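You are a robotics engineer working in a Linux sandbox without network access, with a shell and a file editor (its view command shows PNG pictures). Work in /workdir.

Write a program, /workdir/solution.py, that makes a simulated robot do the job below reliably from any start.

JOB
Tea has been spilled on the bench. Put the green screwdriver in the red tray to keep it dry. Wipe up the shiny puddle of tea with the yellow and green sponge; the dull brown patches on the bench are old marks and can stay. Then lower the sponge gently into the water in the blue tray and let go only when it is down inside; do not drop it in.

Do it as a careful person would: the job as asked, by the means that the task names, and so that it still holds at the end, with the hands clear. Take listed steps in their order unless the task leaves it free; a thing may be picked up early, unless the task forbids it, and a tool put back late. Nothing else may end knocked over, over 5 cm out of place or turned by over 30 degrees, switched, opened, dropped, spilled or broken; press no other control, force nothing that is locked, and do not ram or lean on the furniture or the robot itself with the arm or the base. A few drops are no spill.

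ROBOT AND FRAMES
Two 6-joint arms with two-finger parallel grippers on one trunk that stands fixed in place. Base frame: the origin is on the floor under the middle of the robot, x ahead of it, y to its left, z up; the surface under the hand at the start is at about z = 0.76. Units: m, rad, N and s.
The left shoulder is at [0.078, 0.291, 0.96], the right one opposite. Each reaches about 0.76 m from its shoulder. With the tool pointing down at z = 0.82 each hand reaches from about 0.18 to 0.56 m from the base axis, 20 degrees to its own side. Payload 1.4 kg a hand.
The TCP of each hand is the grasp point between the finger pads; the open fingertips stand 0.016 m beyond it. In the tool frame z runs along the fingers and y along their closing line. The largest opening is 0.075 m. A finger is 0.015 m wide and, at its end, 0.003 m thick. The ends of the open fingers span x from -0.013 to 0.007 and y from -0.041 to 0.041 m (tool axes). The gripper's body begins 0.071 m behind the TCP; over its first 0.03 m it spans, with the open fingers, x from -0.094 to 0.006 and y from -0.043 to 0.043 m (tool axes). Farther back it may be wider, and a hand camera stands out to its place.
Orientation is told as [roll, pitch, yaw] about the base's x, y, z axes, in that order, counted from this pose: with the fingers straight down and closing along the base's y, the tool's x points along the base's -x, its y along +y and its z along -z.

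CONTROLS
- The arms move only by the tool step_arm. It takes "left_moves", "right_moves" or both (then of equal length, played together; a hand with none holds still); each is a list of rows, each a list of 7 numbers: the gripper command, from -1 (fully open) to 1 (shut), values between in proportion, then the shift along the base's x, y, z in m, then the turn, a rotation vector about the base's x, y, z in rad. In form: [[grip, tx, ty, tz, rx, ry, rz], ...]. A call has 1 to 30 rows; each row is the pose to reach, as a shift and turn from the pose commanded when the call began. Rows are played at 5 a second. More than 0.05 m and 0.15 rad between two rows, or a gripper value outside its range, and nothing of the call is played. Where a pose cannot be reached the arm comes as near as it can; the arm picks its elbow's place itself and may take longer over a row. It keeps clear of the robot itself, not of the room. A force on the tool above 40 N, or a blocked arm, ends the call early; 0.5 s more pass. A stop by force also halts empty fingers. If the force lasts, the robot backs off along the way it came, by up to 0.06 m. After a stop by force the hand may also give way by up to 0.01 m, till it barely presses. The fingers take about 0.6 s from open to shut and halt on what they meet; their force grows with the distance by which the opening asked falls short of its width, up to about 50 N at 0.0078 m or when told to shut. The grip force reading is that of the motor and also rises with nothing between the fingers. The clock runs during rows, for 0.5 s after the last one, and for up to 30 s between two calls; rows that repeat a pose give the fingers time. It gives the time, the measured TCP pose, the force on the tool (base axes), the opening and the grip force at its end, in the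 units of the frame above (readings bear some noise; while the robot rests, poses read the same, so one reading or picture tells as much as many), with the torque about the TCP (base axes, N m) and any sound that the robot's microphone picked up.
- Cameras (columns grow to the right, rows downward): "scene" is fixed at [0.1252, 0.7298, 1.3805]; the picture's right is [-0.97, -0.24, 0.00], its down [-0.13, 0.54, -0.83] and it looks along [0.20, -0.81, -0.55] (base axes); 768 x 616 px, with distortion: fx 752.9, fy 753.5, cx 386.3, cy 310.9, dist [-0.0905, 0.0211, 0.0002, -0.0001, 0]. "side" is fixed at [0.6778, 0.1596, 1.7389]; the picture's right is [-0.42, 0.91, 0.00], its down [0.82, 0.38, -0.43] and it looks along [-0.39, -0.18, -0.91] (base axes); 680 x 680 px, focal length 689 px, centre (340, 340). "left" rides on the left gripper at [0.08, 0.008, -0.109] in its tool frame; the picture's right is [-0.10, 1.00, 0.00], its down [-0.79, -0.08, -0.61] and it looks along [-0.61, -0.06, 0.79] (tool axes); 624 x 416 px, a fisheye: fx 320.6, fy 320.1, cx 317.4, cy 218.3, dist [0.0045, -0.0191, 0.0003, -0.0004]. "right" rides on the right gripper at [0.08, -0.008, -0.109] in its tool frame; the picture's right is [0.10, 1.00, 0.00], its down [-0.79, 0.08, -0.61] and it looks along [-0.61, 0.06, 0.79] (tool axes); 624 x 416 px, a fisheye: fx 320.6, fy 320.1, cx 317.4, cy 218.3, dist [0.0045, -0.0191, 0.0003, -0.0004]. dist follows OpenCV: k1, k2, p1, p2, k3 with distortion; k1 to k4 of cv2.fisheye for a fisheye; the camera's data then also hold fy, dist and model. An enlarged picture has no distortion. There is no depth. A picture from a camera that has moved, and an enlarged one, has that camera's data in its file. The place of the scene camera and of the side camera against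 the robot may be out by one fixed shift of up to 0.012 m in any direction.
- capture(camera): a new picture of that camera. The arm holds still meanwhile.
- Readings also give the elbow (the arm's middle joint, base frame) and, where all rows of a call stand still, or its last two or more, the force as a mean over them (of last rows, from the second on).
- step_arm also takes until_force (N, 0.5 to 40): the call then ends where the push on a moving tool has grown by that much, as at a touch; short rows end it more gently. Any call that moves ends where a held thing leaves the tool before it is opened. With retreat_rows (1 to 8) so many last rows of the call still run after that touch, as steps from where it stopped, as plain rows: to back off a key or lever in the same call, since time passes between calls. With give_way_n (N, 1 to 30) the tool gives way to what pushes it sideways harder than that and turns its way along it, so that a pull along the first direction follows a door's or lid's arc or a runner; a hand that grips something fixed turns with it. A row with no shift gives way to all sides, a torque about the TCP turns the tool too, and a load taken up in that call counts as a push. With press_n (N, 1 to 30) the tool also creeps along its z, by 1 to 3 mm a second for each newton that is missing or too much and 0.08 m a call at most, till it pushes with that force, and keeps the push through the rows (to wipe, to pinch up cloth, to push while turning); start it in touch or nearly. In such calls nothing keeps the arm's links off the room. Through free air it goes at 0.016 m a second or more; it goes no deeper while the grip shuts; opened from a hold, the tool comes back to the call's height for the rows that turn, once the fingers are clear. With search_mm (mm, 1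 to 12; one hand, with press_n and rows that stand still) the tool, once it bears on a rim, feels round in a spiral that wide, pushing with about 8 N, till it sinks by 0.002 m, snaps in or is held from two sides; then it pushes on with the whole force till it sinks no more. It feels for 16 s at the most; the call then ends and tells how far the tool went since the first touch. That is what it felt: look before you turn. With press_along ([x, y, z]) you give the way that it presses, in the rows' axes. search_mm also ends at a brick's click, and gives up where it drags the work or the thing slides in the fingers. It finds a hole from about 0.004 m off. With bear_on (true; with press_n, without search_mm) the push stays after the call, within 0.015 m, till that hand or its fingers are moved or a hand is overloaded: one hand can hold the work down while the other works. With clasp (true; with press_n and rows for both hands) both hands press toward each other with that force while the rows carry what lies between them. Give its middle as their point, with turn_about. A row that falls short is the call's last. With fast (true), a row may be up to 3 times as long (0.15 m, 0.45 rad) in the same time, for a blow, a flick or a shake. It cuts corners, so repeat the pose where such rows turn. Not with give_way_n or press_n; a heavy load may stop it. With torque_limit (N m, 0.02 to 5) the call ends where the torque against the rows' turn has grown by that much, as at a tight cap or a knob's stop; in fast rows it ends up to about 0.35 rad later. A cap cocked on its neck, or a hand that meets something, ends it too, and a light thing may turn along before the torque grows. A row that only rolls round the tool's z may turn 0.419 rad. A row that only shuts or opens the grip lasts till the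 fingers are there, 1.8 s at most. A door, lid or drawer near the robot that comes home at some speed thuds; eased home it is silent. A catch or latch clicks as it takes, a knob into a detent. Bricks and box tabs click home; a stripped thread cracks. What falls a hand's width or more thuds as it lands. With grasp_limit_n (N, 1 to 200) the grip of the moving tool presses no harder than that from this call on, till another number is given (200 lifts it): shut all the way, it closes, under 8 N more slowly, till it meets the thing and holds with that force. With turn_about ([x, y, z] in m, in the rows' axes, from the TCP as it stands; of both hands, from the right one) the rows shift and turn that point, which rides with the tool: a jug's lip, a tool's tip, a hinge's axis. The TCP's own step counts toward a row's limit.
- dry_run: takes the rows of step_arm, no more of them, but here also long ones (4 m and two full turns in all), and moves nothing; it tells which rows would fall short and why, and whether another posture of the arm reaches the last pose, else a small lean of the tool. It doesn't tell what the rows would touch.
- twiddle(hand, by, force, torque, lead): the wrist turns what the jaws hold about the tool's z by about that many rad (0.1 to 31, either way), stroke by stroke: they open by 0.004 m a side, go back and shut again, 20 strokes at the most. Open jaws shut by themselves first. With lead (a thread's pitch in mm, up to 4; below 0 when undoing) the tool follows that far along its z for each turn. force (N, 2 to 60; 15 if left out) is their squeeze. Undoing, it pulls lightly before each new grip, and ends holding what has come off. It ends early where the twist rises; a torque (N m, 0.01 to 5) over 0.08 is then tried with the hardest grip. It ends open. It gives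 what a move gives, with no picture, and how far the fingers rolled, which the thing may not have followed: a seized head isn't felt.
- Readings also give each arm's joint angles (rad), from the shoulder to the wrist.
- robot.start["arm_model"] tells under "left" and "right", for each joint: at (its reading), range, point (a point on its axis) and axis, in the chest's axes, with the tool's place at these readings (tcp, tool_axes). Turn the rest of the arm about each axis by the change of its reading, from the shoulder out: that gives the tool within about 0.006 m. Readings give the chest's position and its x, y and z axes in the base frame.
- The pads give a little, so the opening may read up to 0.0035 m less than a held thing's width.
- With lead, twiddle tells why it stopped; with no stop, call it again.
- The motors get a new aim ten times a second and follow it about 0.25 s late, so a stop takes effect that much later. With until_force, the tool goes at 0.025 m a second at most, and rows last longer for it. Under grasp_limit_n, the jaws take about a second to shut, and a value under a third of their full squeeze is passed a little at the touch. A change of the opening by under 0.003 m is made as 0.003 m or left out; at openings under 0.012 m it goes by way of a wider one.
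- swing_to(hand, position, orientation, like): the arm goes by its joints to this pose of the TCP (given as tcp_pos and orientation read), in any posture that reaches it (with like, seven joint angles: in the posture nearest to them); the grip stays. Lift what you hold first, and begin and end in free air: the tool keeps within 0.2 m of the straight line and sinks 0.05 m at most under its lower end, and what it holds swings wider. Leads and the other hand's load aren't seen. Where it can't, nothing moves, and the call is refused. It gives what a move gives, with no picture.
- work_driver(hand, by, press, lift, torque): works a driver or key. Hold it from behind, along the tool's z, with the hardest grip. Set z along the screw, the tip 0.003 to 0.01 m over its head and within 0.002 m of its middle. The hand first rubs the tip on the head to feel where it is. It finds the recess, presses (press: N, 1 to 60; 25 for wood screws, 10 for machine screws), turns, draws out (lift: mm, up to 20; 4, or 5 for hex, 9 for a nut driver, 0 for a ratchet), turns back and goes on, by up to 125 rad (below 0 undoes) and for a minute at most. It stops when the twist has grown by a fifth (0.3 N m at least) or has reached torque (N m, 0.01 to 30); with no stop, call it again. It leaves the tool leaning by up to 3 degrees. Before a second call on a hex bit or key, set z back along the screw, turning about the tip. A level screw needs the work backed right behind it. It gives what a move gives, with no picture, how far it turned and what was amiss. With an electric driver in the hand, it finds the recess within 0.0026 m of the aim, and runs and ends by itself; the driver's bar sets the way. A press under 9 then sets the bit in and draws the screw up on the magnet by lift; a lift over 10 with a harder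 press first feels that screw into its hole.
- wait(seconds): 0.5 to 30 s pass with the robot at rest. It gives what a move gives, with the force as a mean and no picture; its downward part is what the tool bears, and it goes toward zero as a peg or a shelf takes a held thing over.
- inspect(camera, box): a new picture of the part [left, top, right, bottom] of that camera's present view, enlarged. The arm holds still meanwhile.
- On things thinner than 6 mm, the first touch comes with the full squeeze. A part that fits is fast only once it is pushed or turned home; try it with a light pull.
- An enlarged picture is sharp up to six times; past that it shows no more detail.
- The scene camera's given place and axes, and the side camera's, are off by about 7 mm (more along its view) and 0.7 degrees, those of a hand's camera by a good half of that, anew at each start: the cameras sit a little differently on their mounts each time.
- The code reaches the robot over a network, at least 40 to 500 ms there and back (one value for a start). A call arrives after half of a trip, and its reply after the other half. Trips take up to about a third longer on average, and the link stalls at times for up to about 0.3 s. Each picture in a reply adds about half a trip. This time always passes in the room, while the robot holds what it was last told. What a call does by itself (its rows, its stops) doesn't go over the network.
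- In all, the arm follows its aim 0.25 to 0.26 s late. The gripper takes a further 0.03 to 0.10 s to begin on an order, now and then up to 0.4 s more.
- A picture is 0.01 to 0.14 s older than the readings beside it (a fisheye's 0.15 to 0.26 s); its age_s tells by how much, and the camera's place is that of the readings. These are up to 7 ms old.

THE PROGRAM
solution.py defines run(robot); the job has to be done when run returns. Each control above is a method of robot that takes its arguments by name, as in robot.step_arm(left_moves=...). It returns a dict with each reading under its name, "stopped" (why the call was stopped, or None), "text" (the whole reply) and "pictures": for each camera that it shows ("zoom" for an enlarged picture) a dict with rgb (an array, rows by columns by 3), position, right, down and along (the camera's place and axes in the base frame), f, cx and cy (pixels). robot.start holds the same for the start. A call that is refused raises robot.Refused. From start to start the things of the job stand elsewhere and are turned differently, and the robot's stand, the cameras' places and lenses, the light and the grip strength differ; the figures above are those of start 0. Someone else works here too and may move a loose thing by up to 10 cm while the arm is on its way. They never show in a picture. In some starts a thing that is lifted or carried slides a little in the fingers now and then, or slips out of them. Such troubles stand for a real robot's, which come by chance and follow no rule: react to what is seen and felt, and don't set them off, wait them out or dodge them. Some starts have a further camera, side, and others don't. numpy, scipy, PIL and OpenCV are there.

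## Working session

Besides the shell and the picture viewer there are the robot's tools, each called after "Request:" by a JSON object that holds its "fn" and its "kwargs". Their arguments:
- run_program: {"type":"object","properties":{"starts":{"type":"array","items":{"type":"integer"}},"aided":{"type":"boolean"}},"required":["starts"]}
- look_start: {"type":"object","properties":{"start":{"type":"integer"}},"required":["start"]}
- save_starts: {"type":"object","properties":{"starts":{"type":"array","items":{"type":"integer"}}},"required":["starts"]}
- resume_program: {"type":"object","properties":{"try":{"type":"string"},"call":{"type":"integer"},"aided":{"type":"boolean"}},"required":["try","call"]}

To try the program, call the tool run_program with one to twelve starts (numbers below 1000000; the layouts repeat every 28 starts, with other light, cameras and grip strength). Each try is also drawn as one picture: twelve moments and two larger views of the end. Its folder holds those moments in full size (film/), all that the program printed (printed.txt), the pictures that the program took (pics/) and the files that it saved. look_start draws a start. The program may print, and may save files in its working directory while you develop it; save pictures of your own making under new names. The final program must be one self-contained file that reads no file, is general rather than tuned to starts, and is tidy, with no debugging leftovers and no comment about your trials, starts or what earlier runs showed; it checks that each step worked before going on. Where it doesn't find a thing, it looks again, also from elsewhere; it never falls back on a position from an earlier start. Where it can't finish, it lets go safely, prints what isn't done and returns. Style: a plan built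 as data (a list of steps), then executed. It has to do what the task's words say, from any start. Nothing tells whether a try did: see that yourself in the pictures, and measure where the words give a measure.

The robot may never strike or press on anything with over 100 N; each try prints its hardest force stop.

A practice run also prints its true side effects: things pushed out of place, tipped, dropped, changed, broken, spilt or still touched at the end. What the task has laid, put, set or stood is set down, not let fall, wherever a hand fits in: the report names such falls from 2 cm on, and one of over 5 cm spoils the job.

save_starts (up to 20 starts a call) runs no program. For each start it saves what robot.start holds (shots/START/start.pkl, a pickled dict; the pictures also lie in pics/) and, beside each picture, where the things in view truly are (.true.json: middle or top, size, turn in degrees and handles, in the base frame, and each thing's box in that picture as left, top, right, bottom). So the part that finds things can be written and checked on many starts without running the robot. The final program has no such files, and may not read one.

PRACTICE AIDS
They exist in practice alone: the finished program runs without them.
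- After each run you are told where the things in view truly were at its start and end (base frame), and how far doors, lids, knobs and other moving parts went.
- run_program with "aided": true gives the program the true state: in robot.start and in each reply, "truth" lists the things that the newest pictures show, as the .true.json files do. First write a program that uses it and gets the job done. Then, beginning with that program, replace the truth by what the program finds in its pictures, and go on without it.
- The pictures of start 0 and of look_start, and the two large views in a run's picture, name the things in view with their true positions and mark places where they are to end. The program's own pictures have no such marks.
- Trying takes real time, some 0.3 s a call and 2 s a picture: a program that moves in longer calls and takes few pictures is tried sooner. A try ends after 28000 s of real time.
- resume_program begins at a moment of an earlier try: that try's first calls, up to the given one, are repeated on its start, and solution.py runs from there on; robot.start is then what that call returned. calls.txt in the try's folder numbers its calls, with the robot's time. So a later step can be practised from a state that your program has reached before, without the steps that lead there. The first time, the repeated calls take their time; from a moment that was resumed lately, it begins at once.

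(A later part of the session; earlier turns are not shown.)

```bash
cd /workdir && cat src/b_*.py src/c_*.py
```

```text
# ------------------------------------------------------------------ pictures

def sample(image, uv):
    uv = np.asarray(uv, np.float32)
    return cv2.remap(image.astype(np.float32), uv[..., 0], uv[..., 1], cv2.INTER_LINEAR)


def disc(radius):
    side = 2 * max(int(round(radius)), 1) + 1
    return cv2.getStructuringElement(cv2.MORPH_ELLIPSE, (side, side))


def grown(mask, radius):
    return cv2.dilate(mask.astype(np.uint8), disc(radius)) > 0


def opened(mask, radius):
    return cv2.morphologyEx(mask.astype(np.uint8), cv2.MORPH_OPEN, disc(radius)) > 0


def outlines(mask, least_area):
    found, _ = cv2.findContours(mask.astype(np.uint8), cv2.RETR_EXTERNAL, cv2.CHAIN_APPROX_NONE)
    return [c for c in found if cv2.contourArea(c) >= least_area]


def filled(mask, convex=False):
    out = np.zeros(mask.shape, np.uint8)
    for contour in outlines(mask, 4):
        cv2.fillPoly(out, [cv2.convexHull(contour) if convex else contour], 1)
    return out > 0


def outside_by(rays, points):
    """Angle by which each ray passes outside the convex outline of the points."""
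    middle = points.mean(0) / np.linalg.norm(points.mean(0))
    across = np.cross(middle, [0.01, 1.0, 0.01])
    flat = points @ np.c_[across, np.cross(middle, across)] / np.maximum(points @ middle, 1e-3)[:, None]
    hull = points[cv2.convexHull(flat.astype(np.float32), returnPoints=False)[:, 0]]
    normals = np.cross(hull, np.roll(hull, -1, 0))
    normals /= np.maximum(np.linalg.norm(normals, axis=1), 1e-12)[:, None]
    return (rays @ (normals * -np.sign(normals @ middle)[:, None]).T).max(1)


class Grid:
    """A level raster over the bench: rows run along x, columns along y."""

    def __init__(self, low, high, step):
        self.low, self.step = np.array(low, float), step
        self.xy = np.stack(np.meshgrid(np.arange(low[0], high[0], step),
                                       np.arange(low[1], high[1], step), indexing="ij"), -1)
        self.shape = self.xy.shape[:2]

    def at(self, z):
        return np.dstack([self.xy, np.full(self.shape, z)])

    def cell(self, xy):
        index = np.round((np.asarray(xy)[..., :2] - self.low) / self.step).astype(int)
        return tuple(np.moveaxis(np.clip(index, 0, np.array(self.shape) - 1), -1, 0))


class View:
    """One picture with its lens, its camera's pose and its colour classes."""

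    def __init__(self, name, picture):
        self.name = name
        self.model = picture.get("model")
        self.dist = np.array(picture.get("dist", np.zeros(5)), float)
        self.focal = np.array([picture["f"], picture.get("fy", picture["f"])], float)
        self.centre = np.array([picture["cx"], picture["cy"]], float)
        axes = np.array([picture["right"], picture["down"], picture["along"]], float).T
        self.given = frame(picture["position"], Rotation.from_matrix(axes).as_rotvec())
        self.pivot = self.given[:3, 3].copy()
        self.pose = self.given
        self._classify(np.asarray(picture["rgb"]))

    def _classify(self, rgb):
        pixels = rgb[::3, ::3].reshape(-1, 3).astype(float)
        top = pixels.max(1)
        pale = pixels[(top - pixels.min(1) < 0.2 * top) & (top > 110)]
        white = np.full(3, 220.0)
        if len(pale) > 50:
            white = np.median(pale[pale.mean(1) >= np.percentile(pale.mean(1), 40)], 0)
        self.burnt = (pale.min(1) >= 252).mean() if len(pale) else 0.0
        self.image = (rgb / white).astype(np.float32)
        smooth = cv2.GaussianBlur(self.image, (0, 0), 0.7)
        self.hue, self.sat, self.val = cv2.split(cv2.cvtColor(smooth, cv2.COLOR_RGB2HSV))
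        self.dark = ((self.val < 0.36) & (self.sat < 0.25)) | (self.val < 0.12)
        self.hidden = ((self.val < 0.42) & (self.sat < 0.25)) | (self.val < 0.1)
        self.green = self.coloured(95, 155, 0.22)
        self.mask = {"red tray": self.coloured(-12, 12, 0.33), "blue tray": self.coloured(204, 235, 0.23),
                     "sponge": self.green, "screwdriver": self._handles()}
        self.solid = {thing: filled(mask, thing == "blue tray") for thing, mask in self.mask.items()}
        self.ground = ((self.val > 0.45) & (self.sat < 0.35)) | self.coloured(175, 200, 0.2)

    def _handles(self):
        """The green patches too slim to be the sponge, with the olive rims that reflections give them."""
        count, labels, stats, middles = cv2.connectedComponentsWithStats(self.green.astype(np.uint8))
        depth = cv2.distanceTransform(self.green.astype(np.uint8), cv2.DIST_L2, 3)
        slim = np.zeros(count, bool)
        for i in np.flatnonzero(stats[1:, cv2.CC_STAT_AREA] > 12) + 1:
            fall = -(self.given[:3, :3] @ self.rays(middles[i])[0])[2]
            distance = (self.given[2, 3] - BENCH) / max(fall, 0.1)
            slim[i] = depth[labels == i].max() * distance / self.focal[0] < 0.014
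        mask, olive = slim[labels], self.coloured(40, 96, 0.2) & (self.val < 0.45)
        for _ in range(12):
            mask |= olive & grown(mask, 1)
        return mask

    def coloured(self, first_hue, last_hue, least_sat):
        in_band = (self.hue - first_hue) % 360 < last_hue - first_hue
        return in_band & (self.sat > least_sat) & (self.val > 0.1)

    def corrected(self, error):
        """The camera's pose, given its error as a turn about the pivot and a shift."""
        pose = frame(turn=error[:3])
        pose[:3, 3] = self.pivot + error[3:] - pose[:3, :3] @ self.pivot
        return pose @ self.given

    def rays(self, uv):
        """Unit rays, in the camera's axes, through these pixels."""
        q = (np.asarray(uv, float).reshape(-1, 2) - self.centre) / self.focal
        k = self.dist
        if self.model == "fisheye":
            radius = np.maximum(np.hypot(*q.T), 1e-9)
            angle = radius
            for _ in range(8):
                angle = radius / np.polyval([k[3], k[2], k[1], k[0], 1], angle ** 2)
            return np.c_[q * (np.sin(angle) / radius)[:, None], np.cos(angle)]
        if self.model:
            q = cv2.undistortPoints(q[:, None], np.eye(3), k)[:, 0]
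        rays = np.c_[q, np.ones(len(q))]
        return rays / np.linalg.norm(rays, axis=1)[:, None]

    def pixels(self, points):
        x, y, z = np.moveaxis((points - self.pose[:3, 3]) @ self.pose[:3, :3], -1, 0)
        k = self.dist
        if self.model == "fisheye":
            radius = np.maximum(np.hypot(x, y), 1e-9)
            angle = np.arctan2(radius, z)
            gain = angle * np.polyval([k[3], k[2], k[1], k[0], 1], np.minimum(angle, 1.5) ** 2) / radius
            u, v = x * gain, y * gain
        else:
            x, y = x / np.maximum(z, 1e-3), y / np.maximum(z, 1e-3)
            r2 = np.minimum(x * x + y * y, 1.0)
            gain = np.polyval([k[4], k[1], k[0], 1], r2)
            u = x * gain + 2 * k[2] * x * y + k[3] * (r2 + 2 * x * x)
            v = y * gain + 2 * k[3] * x * y + k[2] * (r2 + 2 * y * y)
        return np.stack([u, v], -1) * self.focal + self.centre

    def scale(self, points):
        """Pixels to the metre at these points."""
        return self.focal[0] / np.linalg.norm(points - self.pose[:3, 3], axis=-1)

    def trust(self, points):
        """1 where the camera looks steeply enough, and from near enough, to place things."""
        offset = self.pose[:3, 3] - points
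        distance = np.linalg.norm(offset, axis=-1)
        steep = np.clip((offset[..., 2] / distance - 0.25) / 0.15, 0, 1)
        return steep * np.clip((0.75 - distance) / 0.2, 0, 1) if self.name in HANDS else steep

    def hide(self, balls):
        """Marks the parts of the picture behind these balls (x, y, z, radius) as unseen."""
        cover = np.zeros(self.hidden.shape, np.uint8)
        ahead = (balls[:, :3] - self.pose[:3, 3]) @ self.pose[:3, 2] > 0.1
        for ball in balls[ahead]:
            u, v = np.clip(self.pixels(ball[:3]), -5000, 5000)
            cv2.circle(cover, (int(u), int(v)), int(ball[3] * self.scale(ball[:3])), 1, -1)
        self.hidden |= (cover > 0) & (self.sat < 0.2)
        self.ground &= ~self.hidden

    def blank(self, points):
        """Marks whatever lies at or behind a thing with these corners as unseen."""
        if ((points - self.pose[:3, 3]) @ self.pose[:3, 2]).min() > 0.01:
            cover = self.silhouette(points, 0.012)
            self.hidden |= cover
            for mask in (self.ground, *self.mask.values(), *self.solid.values()):
                mask &= ~cover

    def silhouette(self, points, grow=0.0):
        hull = cv2.convexHull(np.clip(self.pixels(points), -2000, 2000).astype(np.int32))
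        mask = np.zeros(self.hidden.shape, np.uint8)
        cv2.fillConvexPoly(mask, hull, 1)
        if grow:
            cv2.polylines(mask, [hull], True, 1, int(np.clip(2 * grow * self.scale(points.mean(0)), 1, 120)))
        return mask > 0

    def edge_rays(self, thing, points):
        """Rays along the unhidden outline of the thing expected at these points."""
        mask = self.mask[thing]
        near = self.silhouette(points, 0.025)
        if thing in TRAYS:
            mask = mask & grown(opened(self.solid[thing], min(0.009 * self.scale(points.mean(0)), 9)), 2)
        beyond = self.ground if thing in TRAYS else ~self.hidden & ~self.green & ~mask
        steps = np.arange(-3, 4.1, 0.5)
        contours = [c[:, 0] for c in outlines(mask, 25) if near[c[:, 0, 1], c[:, 0, 0]].mean() > 0.6]
        found = []
        for contour in contours:
            along = np.roll(contour, -3, 0) - np.roll(contour, 3, 0)
            out = np.c_[-along[:, 1], along[:, 0]] / np.maximum(np.hypot(*along.T), 1e-6)[:, None]
            uv = contour[:, None] + out[:, None] * steps[:, None]
            profile = sample(self.image, uv)
            slope = np.linalg.norm(profile[:, 2:] - profile[:, :-2], axis=2)
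            slope = np.maximum(slope - 0.5 * slope.max(1, keepdims=True), 1e-9)
            edge = contour + out * (slope @ steps[1:-1] / slope.sum(1))[:, None]
            outermost = outside_by(self.rays(contour), self.rays(np.vstack(contours))) > -2.5 / self.focal[0]
            found.append(edge[outermost & (sample(beyond, uv[:, -2:]).min(1) > 0.5)])
        found = np.vstack(found) if found else np.zeros((0, 2))
        if len(found) < 15:
            return None
        return self.rays(found[np.linspace(0, len(found) - 1, min(len(found) // 2, 70)).astype(int)])


# ------------------------------------------------------------------ estimating the scene

class Mount:
    """Where a hand's camera truly sits on its gripper, told by the open fingertips."""

    def __init__(self):
        self.shift = np.zeros(3)
        self.always_dark = None

    def learn(self, view, tool):
        self.always_dark = view.dark if self.always_dark is None else self.always_dark & view.dark
        tips = []
        for u, v in view.pixels(carry(tool, FINGER_TIPS)).astype(int):
            window = self.always_dark[v - 35:v + 50, u - 40:u + 40]
            _, labels = cv2.connectedComponents(opened(window, 1).astype(np.uint8))
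            if not labels[-1].any():
                return
            rows, columns = np.nonzero(labels == np.bincount(labels[-1][labels[-1] > 0]).argmax())
            end = columns[rows <= rows.min() + 3]
            if rows.min() == 0 or np.ptp(end) > 12:
                return
            tips.append([end.mean() + u - 40, rows.min() + v - 35])
        camera = np.linalg.inv(tool) @ view.given
        across = [np.eye(3) - np.outer(ray, ray) for ray in view.rays(tips) @ camera[:3, :3].T]
        place = np.linalg.solve(sum(across), sum(a @ tip for a, tip in zip(across, FINGER_TIPS)))
        miss = np.linalg.norm(across[0] @ (place - FINGER_TIPS[0]))
        if miss < 0.0015 and np.linalg.norm(place - camera[:3, 3]) < 0.02:
            self.shift = place - camera[:3, 3]


def edge_misfit(view, camera, rays, points):
    """How far edge rays miss the outline of the points, in standard deviations."""
    local = (points - camera[:3, 3]) @ camera[:3, :3]
    spread = np.hypot(1.2 / view.focal[0], 0.0012 / np.linalg.norm(local.mean(0)))
    return outside_by(rays, local) / spread


def shaft_evidence(view, pose):
    """Positive if the handle has its neck, and a thin line runs on from it, at the pose's +x end."""
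    strip = Grid((0.0, -0.016), (0.08, 0.0163), 0.0005)
    along, across = strip.xy[:, 0, 0], strip.xy[0, :, 1]
    beyond = np.flatnonzero(along > 0.038)
    lines = grid_of(np.arange(-0.003, 0.0031, 0.0005), np.arange(-0.1, 0.101, 0.01))
    columns = strip.cell(np.dstack(np.broadcast_arrays(along[beyond], lines[:, :1] + lines[:, 1:] * along[beyond])))[1]
    strengths = []
    for end in (1, -1):
        uv = view.pixels(carry(pose, end * strip.at(0.0)))
        shade = np.clip(sample(view.val, uv) * 200, 0, 255).astype(np.uint8)
        ridge = cv2.blur(np.abs(shade.astype(np.float32) - cv2.medianBlur(shade, 17)), (3, 3))
        line = np.percentile(ridge[beyond, columns], 30, axis=1).max()
        width = sample(view.solid["screwdriver"], uv).sum(1) * strip.step
        neck = width[(along > 0.019) & (along < 0.025)].mean()
        strengths.append(np.array([np.log(line + 3), -np.clip(neck, 0.006, 0.02) / 0.004]))
    return np.clip(strengths[0] - strengths[1], -1.5, 1.5).sum() * min(view.scale(pose[:3, 3]) / 1200, 1)


def robust_fit(start, mean, covariance, terms, scales):
    """Gauss-Newton fit of a Gaussian prior and (indices, misfit function) terms."""
    x, prior = start.copy(), np.linalg.inv(covariance)
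    information = prior
    for scale in scales:
        information, gradient = prior.copy(), prior @ (x - mean)
        for index, misfit in terms:
            r = misfit(x[index])
            jacobian = np.array([misfit(x[index] + 1e-4 * e) - r for e in np.eye(len(index))]) / 1e-4
            weighted = jacobian / (1 + (r / scale) ** 2)
            information[np.ix_(index, index)] += weighted @ jacobian.T
            gradient[index] += weighted @ r
        x -= np.linalg.solve(information, gradient)
    return x, np.linalg.inv(information)


class World:
    """A joint estimate of the things' places and of the cameras' and hands' errors."""

    AREA = Grid((0.10, -0.60), (0.95, 0.56), 0.004)
    FIXED_ERROR = np.array([0.007] * 3 + [0.007] * 3)
    HAND_ERROR = np.array([0.04] * 3 + [0.007, 0.007, 0.009])
    THING_DRIFT = np.array([0.002, 0.002, 0.02])
    THING_UNKNOWN = np.array([0.04, 0.04, 0.5])

    def __init__(self):
        cameras = ("scene", "side") + HANDS
        self.slot = {name: np.arange(6) + 6 * i for i, name in enumerate(cameras)}
        self.slot.update({name: np.arange(3) + 24 + 3 * i for i, name in enumerate(SIZE)})
        self.x = np.zeros(36)
        self.cov = np.diag(np.r_[np.tile(self.FIXED_ERROR, 2), np.tile(self.HAND_ERROR, 2),
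                                 np.tile(self.THING_UNKNOWN, 4)] ** 2)
        self.known = set()
        self.shaft = np.zeros(2)
        self.seen_by = {name: [] for name in SIZE}

    def error(self, camera):
        return self.x[self.slot[camera]]

    def pose(self, thing, place=None):
        x, y, yaw = self.x[self.slot[thing]] if place is None else place
        floor = TRAY_FLOOR if thing not in TRAYS and self.tray_at(self.x[self.slot[thing]]) else 0.0
        return frame((x, y, BENCH + floor + SIZE[thing][2] / 2), (0, 0, yaw))

    def tray_at(self, point):
        for tray in self.known.intersection(TRAYS):
            local = carry(np.linalg.inv(self.pose(tray)), np.array([[point[0], point[1], BENCH]]))
            if box_distance(local, TRAY)[0] < -TRAY_WALL:
                return tray
        return None

    def forget(self, thing):
        index = self.slot[thing]
        self.cov[index, :] = self.cov[:, index] = 0
        self.cov[index, index] = self.THING_UNKNOWN ** 2
        self.known.discard(thing)
        if thing == "screwdriver":
            self.shaft = np.zeros(2)

    def hand_moved(self, hand, travel):
        """A hand's error changes with its posture; travel is the joints' change in rad."""
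        change = self.HAND_ERROR * (0.12 + 0.4 * min(travel, 1.5))
        keep = np.ones(len(self.x))
        keep[self.slot[hand]] = np.sqrt(1 - np.minimum(change / self.HAND_ERROR, 0.4) ** 2)
        self.x *= keep
        self.cov *= np.outer(keep, keep)
        self.cov[self.slot[hand], self.slot[hand]] += change ** 2

    def update(self, views, things):
        """Takes in new pictures; a thing that is no longer where it was is found anew."""
        self._aim(views, self.x)
        present = [thing for thing in things if thing != "screwdriver" and self._search(thing, views)]
        for thing in present:
            if thing not in self.known:
                self._settle_turn(thing, views, present)
        if "screwdriver" in things:
            self._aim(views, self._fit(views, present, self.x)[0])
            present += ["screwdriver"] * self._search("screwdriver", views)
        for thing in present:
            self.cov[self.slot[thing], self.slot[thing]] += self.THING_DRIFT ** 2
        x, cov, support = self._fit(views, present, self.x)
        surprise = np.abs(x - self.x) / np.sqrt(np.diag(self.cov))
        moved = [thing for thing in present if surprise[self.slot[thing]].max() > 3]
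        for thing in moved:
            self.forget(thing)
        if moved:
            x, cov, support = self._fit(views, present, x)
        self.x, self.cov = x, cov
        self.seen_by = {thing: [name for name, seen in support if seen == thing] for thing in SIZE}
        self.known.update(thing for thing in present if self.seen_by[thing])
        self._aim(views, self.x)
        self._face_shaft([view for view in views if view.name in self.seen_by["screwdriver"]])

    def _aim(self, views, x):
        for view in views:
            view.pose = view.corrected(x[self.slot[view.name]])

    def _settle_turn(self, thing, views, present):
        """Keeps whichever of a rectangle's two quarter turns more of its edges agree with."""
        yaw = self.slot[thing][2]
        counts = []
        for _ in range(2):
            support = self._fit(views, present, self.x)[2]
            counts.append(sum(count for (_, seen), count in support.items() if seen == thing))
            self.x[yaw] += np.pi / 2
        self.x[yaw] += np.pi / 2 * np.argmax(counts) - np.pi

    def _fit(self, views, things, x):
        """The fitted state, its covariance and the edge points that agree, by camera and thing."""
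        terms = {}
        for view in views:
            for thing in things:
                points = carry(self.pose(thing), OUTLINE[thing])
                rays = view.edge_rays(thing, points) if view.trust(points.mean(0)) > 0.3 else None
                if rays is not None:
                    terms[view.name, thing] = self._term(view, thing, rays)
        for scales in ((12, 12, 6, 6, 3, 2, 1, 1), (1, 0.6, 0.6, 0.6)):
            x, cov = robust_fit(x, self.x, self.cov, terms.values(), scales)
            agree = {key: np.abs(misfit(x[index])) < 1.2 for key, (index, misfit) in terms.items()}
            terms = {key: term for key, term in terms.items() if agree[key].mean() > 0.4}
        return x, cov, {key: agree[key].sum() for key in terms}

    def _face_shaft(self, views):
        """Turns the screwdriver's frame toward the end at which the pictures so far show its shaft."""
        pose = self.pose("screwdriver")
        self.shaft += pose[:2, 0] * sum(shaft_evidence(view, pose) for view in views)
        if self.shaft @ pose[:2, 0] < 0:
            self.x[self.slot["screwdriver"][2]] += np.pi

    def _term(self, view, thing, rays):
        height = self.pose(thing)[2, 3]

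        def misfit(p):
            points = carry(frame((p[6], p[7], height), (0, 0, p[8])), OUTLINE[thing])
            return edge_misfit(view, view.corrected(p[:6]), rays, points)
        return np.r_[self.slot[view.name], self.slot[thing]], misfit

    def _search(self, thing, views):
        """Slides the thing's footprint over the bench to see whether it has gone elsewhere."""
        grid, size = self.AREA, SIZE[thing]
        heights = np.unique(OUTLINE[thing][:, 2]) if thing != "screwdriver" else [0.0]
        levels = [grid.at(BENCH + size[2] / 2 + z) for z in heights]
        layers = []
        for view in views:
            own = view.solid[thing]
            other = (view.ground if thing in TRAYS else ~view.hidden) & ~own
            maps = np.array([sample(np.dstack([own, other]), view.pixels(level)) for level in levels])
            own, other = maps[..., 0].min(0), maps[..., 1].max(0)
            trust = view.trust(levels[0]).astype(np.float32)
            layers.append(np.dstack([own - other, other - own]) * trust[..., None])
        total = sum(layers)
        reach = int(np.hypot(*size[:2]) / 2 / grid.step) + 5
        offsets = np.moveaxis(np.mgrid[-reach:reach + 1, -reach:reach + 1], 0, -1) * grid.step
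        yaws = np.arange(0, np.pi, np.pi / 18)
        kernels, scores = [], []
        for yaw in yaws:
            d = box_distance(offsets @ frame(turn=(0, 0, yaw))[:2, :2], size)
            inner, outer = d < -0.002, (d > 0.004) & (d < 0.014)
            kernels.append(np.dstack([0.65 * inner / inner.sum(), 0.35 * outer / outer.sum()]))
            scores.append(sum(cv2.filter2D(total[..., i], -1, kernels[-1][..., i]) for i in (0, 1)))
        scores = np.array(scores)
        turn, row, column = np.unravel_index(scores.argmax(), scores.shape)
        patches = [np.pad(layer, ((reach, reach), (reach, reach), (0, 0)))
                   [row:row + 2 * reach + 1, column:column + 2 * reach + 1] for layer in layers]
        found = bool(max((patch * kernels[turn]).sum() for patch in patches) > 0.4)
        if thing in self.known:
            x, y, yaw = self.x[self.slot[thing]]
            close = np.linalg.norm(grid.xy - [x, y], axis=-1) < 0.015
            still = scores[np.abs(wrap(yaws - yaw, np.pi)) < 0.2][:, close].max(initial=-1)
            if still > 0.75 * scores.max() or (not found and still > -0.2):
                return True
        self.forget(thing)
        if found:
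            self.x[self.slot[thing]] = *grid.xy[row, column], yaws[turn]
        return found
```

```bash
cd /workdir && cat src/d_*.py src/e_*.py src/f_*.py
```

```text
# ------------------------------------------------------------------ arms

SHOULDER, ELBOW = 1, 2
BEAM = (frame((0.03, 0, 0.80)), np.array([0.25, 0.90, 0.10]))


class Chain:
    """One arm's kinematics, for judging many poses at once."""

    def __init__(self, model, chest):
        limits = np.array(model["range"], float)
        self.used = np.flatnonzero(limits[:, 1] > limits[:, 0])
        self.limits = limits[self.used]
        self.rest = np.array(model["at"], float)[self.used]
        self.points = carry(chest, np.array(model["point"], float)[self.used])
        self.axes = np.array(model["axis"], float)[self.used] @ chest[:3, :3].T
        self.tool = chest @ frame(model["tcp"], Rotation.from_matrix(np.transpose(model["tool_axes"])).as_rotvec())

    def forward(self, joints):
        """The tool's poses, and each joint's axis and place, for rows of joint angles."""
        pose = np.tile(np.eye(4), (len(joints), 1, 1))
        axes, places = [], []
        for axis, point, angle in zip(self.axes, self.points, (joints - self.rest).T):
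            axes.append(pose[:, :3, :3] @ axis)
            places.append(pose[:, :3, :3] @ point + pose[:, :3, 3])
            turn = frame(turn=angle[:, None] * axis)
            turn[:, :3, 3] = point - turn[:, :3, :3] @ point
            pose = pose @ turn
        return pose @ self.tool, np.stack(axes, 1), np.stack(places, 1)

    def solve(self, poses):
        """Joint angles for the poses, and their room to the nearest limit (negative: out of reach)."""
        joints = np.tile(self.rest, (len(poses), 1))
        for _ in range(18):
            now, axes, places = self.forward(joints)
            miss = np.c_[poses[:, :3, 3] - now[:, :3, 3], 0.2 * turn_of(poses @ np.linalg.inv(now))]
            slope = np.concatenate([np.cross(axes, now[:, None, :3, 3] - places), 0.2 * axes], 2)
            step = np.linalg.solve(slope @ np.swapaxes(slope, 1, 2) + 1e-4 * np.eye(6), slope @ miss[..., None])[..., 0]
            step /= np.maximum(np.abs(step).max(1, keepdims=True) / 0.5, 1)
            joints = np.clip(joints + step, *self.limits.T)
        room = np.minimum(joints - self.limits[:, 0], self.limits[:, 1] - joints).min(1)
        return joints, np.where(np.linalg.norm(miss, axis=1) < 0.001, room, -1.0)


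def hand_points(opening):
    """Points on the fingers, the gripper's body and its camera, in the tool frame."""
    points = []
    for z in np.r_[0.016, np.arange(0.005, -0.076, -0.01)]:
        back = np.interp(-z, [-0.016, 0, 0.02, 0.04, 0.06], [-0.008, -0.018, -0.03, -0.05, -0.094])
        outer = opening / 2 + np.interp(-z, [-0.016, 0, 0.02, 0.058], [0.003, 0.005, 0.009, 0.022])
        points += [(x, y, z) for x in np.linspace(back, 0.008, 2 + int(-back / 0.025)) for y in (-outer, outer)]
    points += [(x, y, z) for x in np.linspace(-0.094, 0.006, 5) for y in (-0.045, 0, 0.045) for z in (-0.065, -0.1)]
    points += [(x, y, z) for x in (-0.085, 0.0) for y in (-0.04, 0.04) for z in (-0.16, -0.22)]
    points += [(x, y, -0.113) for x in np.linspace(0.015, 0.075, 4) for y in (-0.014, 0.014)]
    points += [(x, y, z) for x, z in ((0.076, -0.125), (0.093, -0.107), (0.11, -0.125)) for y in (-0.02, 0.02)]
    return np.array(points)


class Arm:
    """Moves one hand.  Poses given to it are true poses; it allows for the hand's error."""

    def __init__(self, robot, hand, world):
        self.robot, self.hand, self.world = robot, hand, world
        chest = frame(robot.start["chest position"],
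                      Rotation.from_matrix(np.transpose(robot.start["chest axes"])).as_rotvec())
        self.chain = Chain(robot.start["arm_model"][hand], chest)
        self.mount = Mount()
        self.grip = -1.0
        self.load = self.hold = self.taken_from = None
        self.setbacks = 0
        self.note(robot.start)
        self.joints_at_look = self.joints

    def note(self, reply):
        turn = Rotation.from_euler("xyz", reply[self.hand + "_orientation"]).as_rotvec()
        self.reading = frame(reply[self.hand + "_tcp_pos"], turn) @ DOWN
        self.joints = np.array(reply[self.hand + "_joint angles"], float)[self.chain.used]
        self.width = reply[self.hand + "_width"]
        self.squeeze = reply[self.hand + "_grasp_force"]

    @property
    def pose(self):
        error = self.world.error(self.hand)
        pose = frame(turn=error[:3]) @ self.reading
        pose[:3, 3] = self.reading[:3, 3] + error[3:]
        return pose

    def as_read(self, poses):
        error = self.world.error(self.hand)
        read = frame(turn=-error[:3]) @ poses
        read[..., :3, 3] = poses[..., :3, 3] - error[3:]
        return read

    def strain(self, poses):
        """A cost for each pose.  The arm is unsteady with a straight elbow, and halts at its limits and its beam."""
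        poses = self.as_read(np.asarray(poses))
        joints, room = self.chain.solve(poses)
        stretch = np.interp(joints[:, ELBOW], [0.25, 0.55, 0.75, 0.95, 1.2], [30, 10, 2.5, 0.7, 0], left=np.inf)
        gap = solid_distance(carry(poses, hand_points(FULL_OPENING)), *BEAM).min(-1)
        cost = stretch + 8 * np.maximum(0.25 - room, 0) + 300 * np.maximum(0.018 - gap, 0)
        return np.where(room > 0.03, cost, np.inf)

    def unloaded(self):
        """The pose with the shoulder alone raised a little.  A rise that begins so does not drag on what is below."""
        axis, point = (part[0, SHOULDER] for part in self.chain.forward(self.joints[None])[1:])
        upward = np.sign(np.cross(axis, self.pose[:3, 3] - point)[2])
        return frame(point, 0.06 * upward * axis) @ frame(-point) @ self.pose

    def balls(self):
        """Balls (x, y, z, radius) that cover the arm's links."""
        places = self.chain.forward(self.joints[None])[2][0]
        corners = np.vstack([places[0] - [0, 0, 0.06], places[1:], carry(self.reading, np.array([[-0.044, 0, -0.1]]))])
        centres = np.vstack([np.linspace(a, b, 8) for a, b in zip(corners, corners[1:])])
        return np.c_[centres, np.full(len(centres), 0.06)]

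    def _swing(self, pose):
        """Splits an orientation into a yaw, counted on from the arm's own direction, and a tilt."""
        x, y, z, w = Rotation.from_matrix((pose @ DOWN)[:3, :3]).as_quat()
        bearing = np.arctan2(*(pose[:3, 3] - self.chain.points[0])[1::-1])
        yaw = bearing + wrap(2 * np.arctan2(z, w) - bearing)
        return np.r_[pose[:3, 3], yaw, turn_of(frame(turn=(0, 0, -yaw)) @ pose @ DOWN)]

    def path(self, goals, pace, start=None):
        """Poses, a row apart, through the goals; it eases in and out and keeps a held thing level."""
        stations = [self._swing(pose) for pose in [self.pose if start is None else start, *goals]]
        legs = np.diff(stations, axis=0)
        lengths = np.maximum(np.linalg.norm(legs[:, :3], axis=1) / pace, np.linalg.norm(legs[:, 3:], axis=1) / 0.125)
        marks = np.r_[0, np.cumsum(lengths + 1e-6)]
        count = int(np.ceil(marks[-1])) + 1
        speeds = np.minimum(np.minimum(np.arange(1, count + 1), np.arange(count, 0, -1)) / 2, 1)
        at = np.cumsum(speeds) / speeds.sum() * marks[-1]
        states = np.array([np.interp(at, marks, column) for column in np.transpose(stations)]).T
        return frame(states[:, :3], states[:, 3:4] * [0, 0, 1]) @ frame(turn=states[:, 4:]) @ DOWN

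    def _rows(self, poses, origin):
        shifts, turns = poses[:, :3, 3] - origin[:3, 3], turn_of(poses @ np.linalg.inv(origin))
        return {self.hand + "_moves": np.c_[np.full(len(poses), self.grip), shifts, turns].tolist()}

    def can_follow(self, goals):
        """Whether the robot itself expects to get through these poses."""
        poses = self.as_read(self.path(goals, 0.05))
        poses = poses[np.unique(np.linspace(0, len(poses) - 1, 30).astype(int))]
        try:
            reply = self.robot.dry_run(**self._rows(poses, self.reading))
        except self.robot.Refused:
            return False
        return not any("fall short" in key and value for key, value in reply.items())

    def play(self, poses, **options):
        """Plays the poses as rows and tells why they ended early, if they did."""
        poses, origin = self.as_read(np.asarray(poses)), self.reading
        count = int(np.ceil(len(poses) / 22))
        for part in np.array_split(poses, count):
            reply = self.robot.step_arm(**self._rows(part, origin), **options)
            self.note(reply)
            origin = part[-1]
            if reply["stopped"]:
                return reply["stopped"]
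        return None

    def move(self, *goals, pace=0.04, **options):
        poses = self.path(goals, pace)
        return self.play(np.concatenate([poses, poses[-1:]]), **options)

    def open_to(self, width):
        self.grip = float(np.clip(1 - 2 * width / FULL_OPENING, -1, 1))

    def work_fingers(self, rows=3, **options):
        return self.play([self.pose] * rows, **options)

    def miss(self, goal):
        return np.linalg.norm(self.pose[:3, 3] - goal[:3, 3])


# ------------------------------------------------------------------ choosing poses

CLUTTER_HEIGHT = 0.02
CARRY_GAP = 0.085
HOVER_GAP = 0.05
WIPE_MARGIN = 0.020
CLUTTER_MARGIN = 0.035
TIP_GAP = {"screwdriver": 0.0, "sponge": 0.011}
OPENINGS = {"screwdriver": (0.036, 0.027), "sponge": (FULL_OPENING,)}
LEANS = {"screwdriver": (0, 18, 32, 42), "sponge": (0, 12, 22, 30, 36)}
ROLLS = {"screwdriver": (0, -12, 12), "sponge": (0,)}
RELEASE_OPENING = {"screwdriver": 0.030, "sponge": FULL_OPENING}
BODY = {
    "screwdriver": np.vstack([rounded_rectangle(HANDLE, 0.004, -0.008)[::3],
                              [(x, 0, -0.002) for x in HANDLE[0] / 2 + np.array([0.5, 1]) * SHAFT]]),
    "sponge": np.vstack([rounded_rectangle(SPONGE, 0.008, -0.016)[::2],
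                         [(0, y, -0.016) for y in (-SPONGE[1] / 2, SPONGE[1] / 2)]]),
}


def clearance(world, points, ignore=()):
    """Least distance of each set of points from the trays' walls, the loose things and the robot's beam."""
    solids = [BEAM] + [(world.pose(t), SIZE[t], t in TRAYS) for t in world.known if t not in ignore]
    return np.min([solid_distance(points, *solid).min(-1) for solid in solids], axis=0)


def hand_clearance(world, tools, opening, thing):
    """As clearance, for the hand; all but the fingers must also pass over the bench's clutter."""
    local = hand_points(opening)
    points = carry(tools, local)
    over_clutter = points[..., local[:, 2] < -0.06, 2].min(-1) - BENCH - CLUTTER_HEIGHT
    return np.minimum(clearance(world, points, [thing]), over_clutter)


def widest_opening(world, tool, thing, openings):
    """The first of the openings with which the fingers keep well clear of their surroundings, or else the last."""
    return next((w for w in openings if hand_clearance(world, tool[None], w, thing)[0] > 0.008), openings[-1])


def grasp_of(thing, flip, lean, roll):
    """The tool's pose in the thing's frame, with the fingers closing across its width.

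    The more the hand leans, the more it keeps to the thing's near end.
    """
    height = TIP_GAP[thing] - SIZE[thing][2] / 2 + FINGER_REACH * np.cos(lean) + 0.007 * np.sin(lean)
    along, back = (0.003, 0.012) if thing == "screwdriver" else (0.0, 0.03)
    upright = frame(turn=(roll, 0, 0)) @ frame((along, 0, height + 0.016 * abs(roll)), (0, 0, flip))
    return upright @ frame((-back * np.sin(lean), 0, 0), (0, -lean, 0)) @ DOWN


def within_reach(arm, tools):
    """A quick first test: whether the wrist would be near enough to the shoulder."""
    wrists = carry(tools, np.array([[-0.044, 0.0, -0.2]]))[:, 0]
    return np.linalg.norm(wrists - arm.chain.points[SHOULDER], axis=1) < 0.53


def best_reachable(arm, tools, costs):
    """Index and cost of the cheapest pose that the arm reaches, there and at carrying height."""
    order = [i for i in np.argsort(costs) if np.isfinite(costs[i])]
    best = (None, np.inf)
    for first in range(0, min(len(order), 2500), 250):
        batch = np.array(order[first:first + 250])
        if costs[batch[0]] > best[1]:
            break
        total = costs[batch] + np.maximum(arm.strain(tools[batch]), arm.strain(raised(tools[batch], CARRY_GAP)))
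        if total.min() < best[1]:
            best = (batch[total.argmin()], total.min())
    return best


def choose_laying(world, arm, thing, tray, grasp):
    """The tool's pose for laying the thing well inside the tray, and how awkward it is."""
    places = grid_of(np.arange(-0.06, 0.061, 0.01), np.arange(-0.045, 0.046, 0.015), np.arange(24) * np.pi / 12)
    flat = frame(places * [1, 1, 0] + [0, 0, TRAY_FLOOR - TRAY[2] / 2], places * [0, 0, 1])
    inside = -box_distance(carry(flat, BODY[thing]), TRAY).max(-1) - TRAY_WALL
    flat, inside = world.pose(tray) @ flat[inside > 0.010], inside[inside > 0.010]
    rolls = np.arange(-48, 49, 12) if thing == "screwdriver" else [0]
    tools, costs = [], []
    for roll, pitch in np.radians(grid_of(rolls, [0, 6, 12])):
        nod = frame(turn=(0, -np.sign(grasp[1, 1]) * pitch, 0))
        tilt = frame(turn=(roll, 0, 0)) @ nod
        poses = flat @ raised(tilt, -carry(tilt, BODY[thing])[:, 2].min()) @ grasp
        keep = within_reach(arm, poses)
        free = np.minimum(inside[keep], hand_clearance(world, poses[keep], RELEASE_OPENING[thing], thing))
        settling = -carry(nod, BODY[thing])[:, 2].min() - SIZE[thing][2] / 2
        cost = 1.5 * abs(roll) + 2 * roll ** 2 + 4 * pitch + 120 * settling
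        tools.append(poses[keep])
        costs.append(np.where(free > 0.008, cost + 120 * np.maximum(0.028 - free, 0) - 5 * inside[keep], np.inf))
    tools, costs = np.concatenate(tools), np.concatenate(costs)
    index, cost = best_reachable(arm, tools, costs)
    return (None if index is None else tools[index]), cost


def choose_grasp(world, arms, thing, tray, extra_cost=lambda arm, grasp: 0.0):
    """The hand and the grasp with which the thing can best be both taken and laid in its tray."""
    options = []
    for arm in arms:
        for flip, lean, roll in np.radians(grid_of([0, 180], LEANS[thing], ROLLS[thing])):
            grasp = grasp_of(thing, flip, lean, roll)
            tool = world.pose(thing) @ grasp
            ways = np.array([backed(tool, by) for by in (0, 0.04, 0.09)])
            free = hand_clearance(world, ways, OPENINGS[thing][-1], thing).min()
            if free > 0.004:
                span = np.linalg.norm(tool[:2, 3] - arm.chain.points[0, :2])
                tilt = 2 * lean + 45 * max(lean - 0.63, 0) + 25 * abs(roll)
                cost = arm.strain(ways).max() + 100 * max(0.02 - free, 0) + tilt + 4 * span
                options.append((cost, arm, grasp, ways))
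    best = (np.inf, None, None)
    for cost, arm, grasp, ways in sorted(options, key=lambda option: option[0]):
        if cost < best[0]:
            cost += choose_laying(world, arm, thing, tray, grasp)[1]
        if cost < best[0]:
            cost += extra_cost(arm, grasp)
        if cost < best[0] and arm.can_follow([raised(ways[2], 0.03), *ways[::-1]]):
            best = (cost, arm, grasp)
    return best[1:]


# ------------------------------------------------------------------ the tea

class Surface:
    """What pictures show of the bench top, as weighted votes for each cell."""

    GRID = Grid((0.12, -0.45), (0.80, 0.45), 0.002)

    def __init__(self):
        self.tinted, self.glossy, self.white, self.specks, self.seen = np.zeros((5, *self.GRID.shape))
        self.looks = 0

    def add(self, views):
        self.looks += 1
        points = self.GRID.at(BENCH)
        for view in views:
            uv = view.pixels(points)
            hue, sat, val = (sample(channel, uv) for channel in (view.hue, view.sat, view.val))
            hidden, white = sample(~view.hidden, uv) < 0.99, (sat < 0.12) & (val > 0.5)
            amber = (hue > 30) & (hue < 58) & (sat > 0.12) & (sat < 0.48)
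            rough = cv2.medianBlur(np.abs(sat - cv2.blur(sat, (5, 5))), 5) / np.maximum(sat, 0.01)
            _, labels, stats, _ = cv2.connectedComponentsWithStats((hidden | ~white).astype(np.uint8))
            small = stats[labels, cv2.CC_STAT_AREA] * self.GRID.step ** 2 < 0.0008
            weight = view.trust(points) * ~grown(hidden, 3) * np.clip((0.97 - view.burnt) / 0.3, 0.02, 1)
            self.tinted += weight * filled(amber)
            self.glossy += weight * (amber & (sat > 0.24) & (rough < 0.022))
            self.white += weight * white
            self.specks += view.trust(points) * (small & (val < 0.5))
            self.seen += weight

    def puddle(self):
        """The cells of a smooth, amber patch amid white bench, or None.  Old marks are mottled and greyer."""
        count, labels = cv2.connectedComponents(opened(self.tinted > 0.4 * self.seen, 2).astype(np.uint8))
        best, most = None, 0.0004
        for patch in (labels == i for i in range(1, count)):
            around = grown(patch, 6) & ~patch
            gloss = self.glossy[patch].sum() / self.seen[patch].sum()
            area = gloss * patch.sum() * self.GRID.step ** 2
            in_full_view = (self.seen[around] <= 0.2).mean() < 0.015 * self.looks
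            on_white = self.white[around].sum() > 0.6 * self.seen[around].sum()
            if gloss > 0.2 and area > most and in_full_view and on_white:
                best, most = filled(patch), area
        return best

    def clean(self):
        return self.white > 0.7 * self.seen

    def clutter(self):
        """The cells that are not bare bench, and those near dark specks too small to be parts of the robot."""
        return opened(self.white + self.tinted <= 0.3 * self.seen, 1) | grown(self.specks > 0.5, 3)

    def amber(self):
        return opened(self.tinted > 0.3 * self.seen, 1)


def choose_strokes(world, arm, grasp, tea, clutter):
    """The tool's poses at the start and end of two strokes, side by side, that sweep the tea; and their cost.

    The sponge is to overlap the tea on all sides, start beside it, and keep away from everything else.
    """
    points = Surface.GRID.xy[tea]
    middle = (points.min(0) + points.max(0)) / 2
    points = points[::len(points) // 200 + 1] - middle
    spacing = cv2.distanceTransform((~clutter).astype(np.uint8), cv2.DIST_L2, 5) * Surface.GRID.step
    crowding = 2 * np.maximum(1 - spacing / CLUTTER_MARGIN, 0) ** 2
    lanes, stations = np.linspace(-0.04, 0.04, 17), np.linspace(-0.09, 0.09, 25)
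    first, second = np.nonzero(np.triu(np.tril(np.ones((17, 17)), 8), 2))
    near, far = np.nonzero(np.triu(np.ones((25, 25)), 8))
    plans = []
    for yaw in np.arange(24) * np.pi / 12:
        base = frame((*middle, BENCH + SPONGE[2] / 2), (0, 0, yaw))
        if np.isinf(arm.strain([base @ grasp])[0]):
            continue
        sponges = base @ frame(grid_of(lanes, stations, [0]))
        rims, hands = carry(sponges, BODY["sponge"]), sponges @ grasp
        free = np.minimum(clearance(world, rims, ["sponge"]), hand_clearance(world, hands, SPONGE[1], "sponge"))
        harm = 1e3 * ((free < 0.008) | ~within_reach(arm, hands)) + 10 * np.maximum(0.018 - free, 0)
        harm += crowding[Surface.GRID.cell(rims)].max(1)
        sums = np.pad(harm.reshape(17, 25).cumsum(0).cumsum(1), ((1, 0), (1, 0)))
        sums = sums[second + 1] - sums[first]
        u, v = (points @ base[:2, :2]).T
        off_lane = np.minimum(np.abs(u - lanes[first, None]), np.abs(u - lanes[second, None]))
        off_ends = np.maximum(stations[near, None] - v, v - stations[far, None])
        across = np.clip((SPONGE[0] / 2 - off_lane) / WIPE_MARGIN, 0, 1)
        along = np.clip((SPONGE[1] / 2 - off_ends) / WIPE_MARGIN, 0, 1)
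        covered = (np.abs(v - stations[:, None]) < SPONGE[1] / 2).mean(1)
        costs = 100 * (1 - across @ along.T / len(points)) + sums[:, far + 1] - sums[:, near]
        costs += 12 * np.minimum(covered[near], covered[far]) + 0.02 * ((second - first)[:, None] + far - near)
        i, j = np.unravel_index(costs.argmin(), costs.shape)
        start, end = sorted((near[j], far[j]), key=covered.__getitem__)
        tools = base @ frame(grid_of(lanes[[first[i], second[i]]], stations[[start, end]], [0])) @ grasp
        cost = costs[i, j] + arm.strain(tools).max()
        if cost < 90:
            plans.append((tools.reshape(2, 2, 4, 4), cost))
    return min(plans, key=lambda plan: plan[1], default=(None, np.inf))
```

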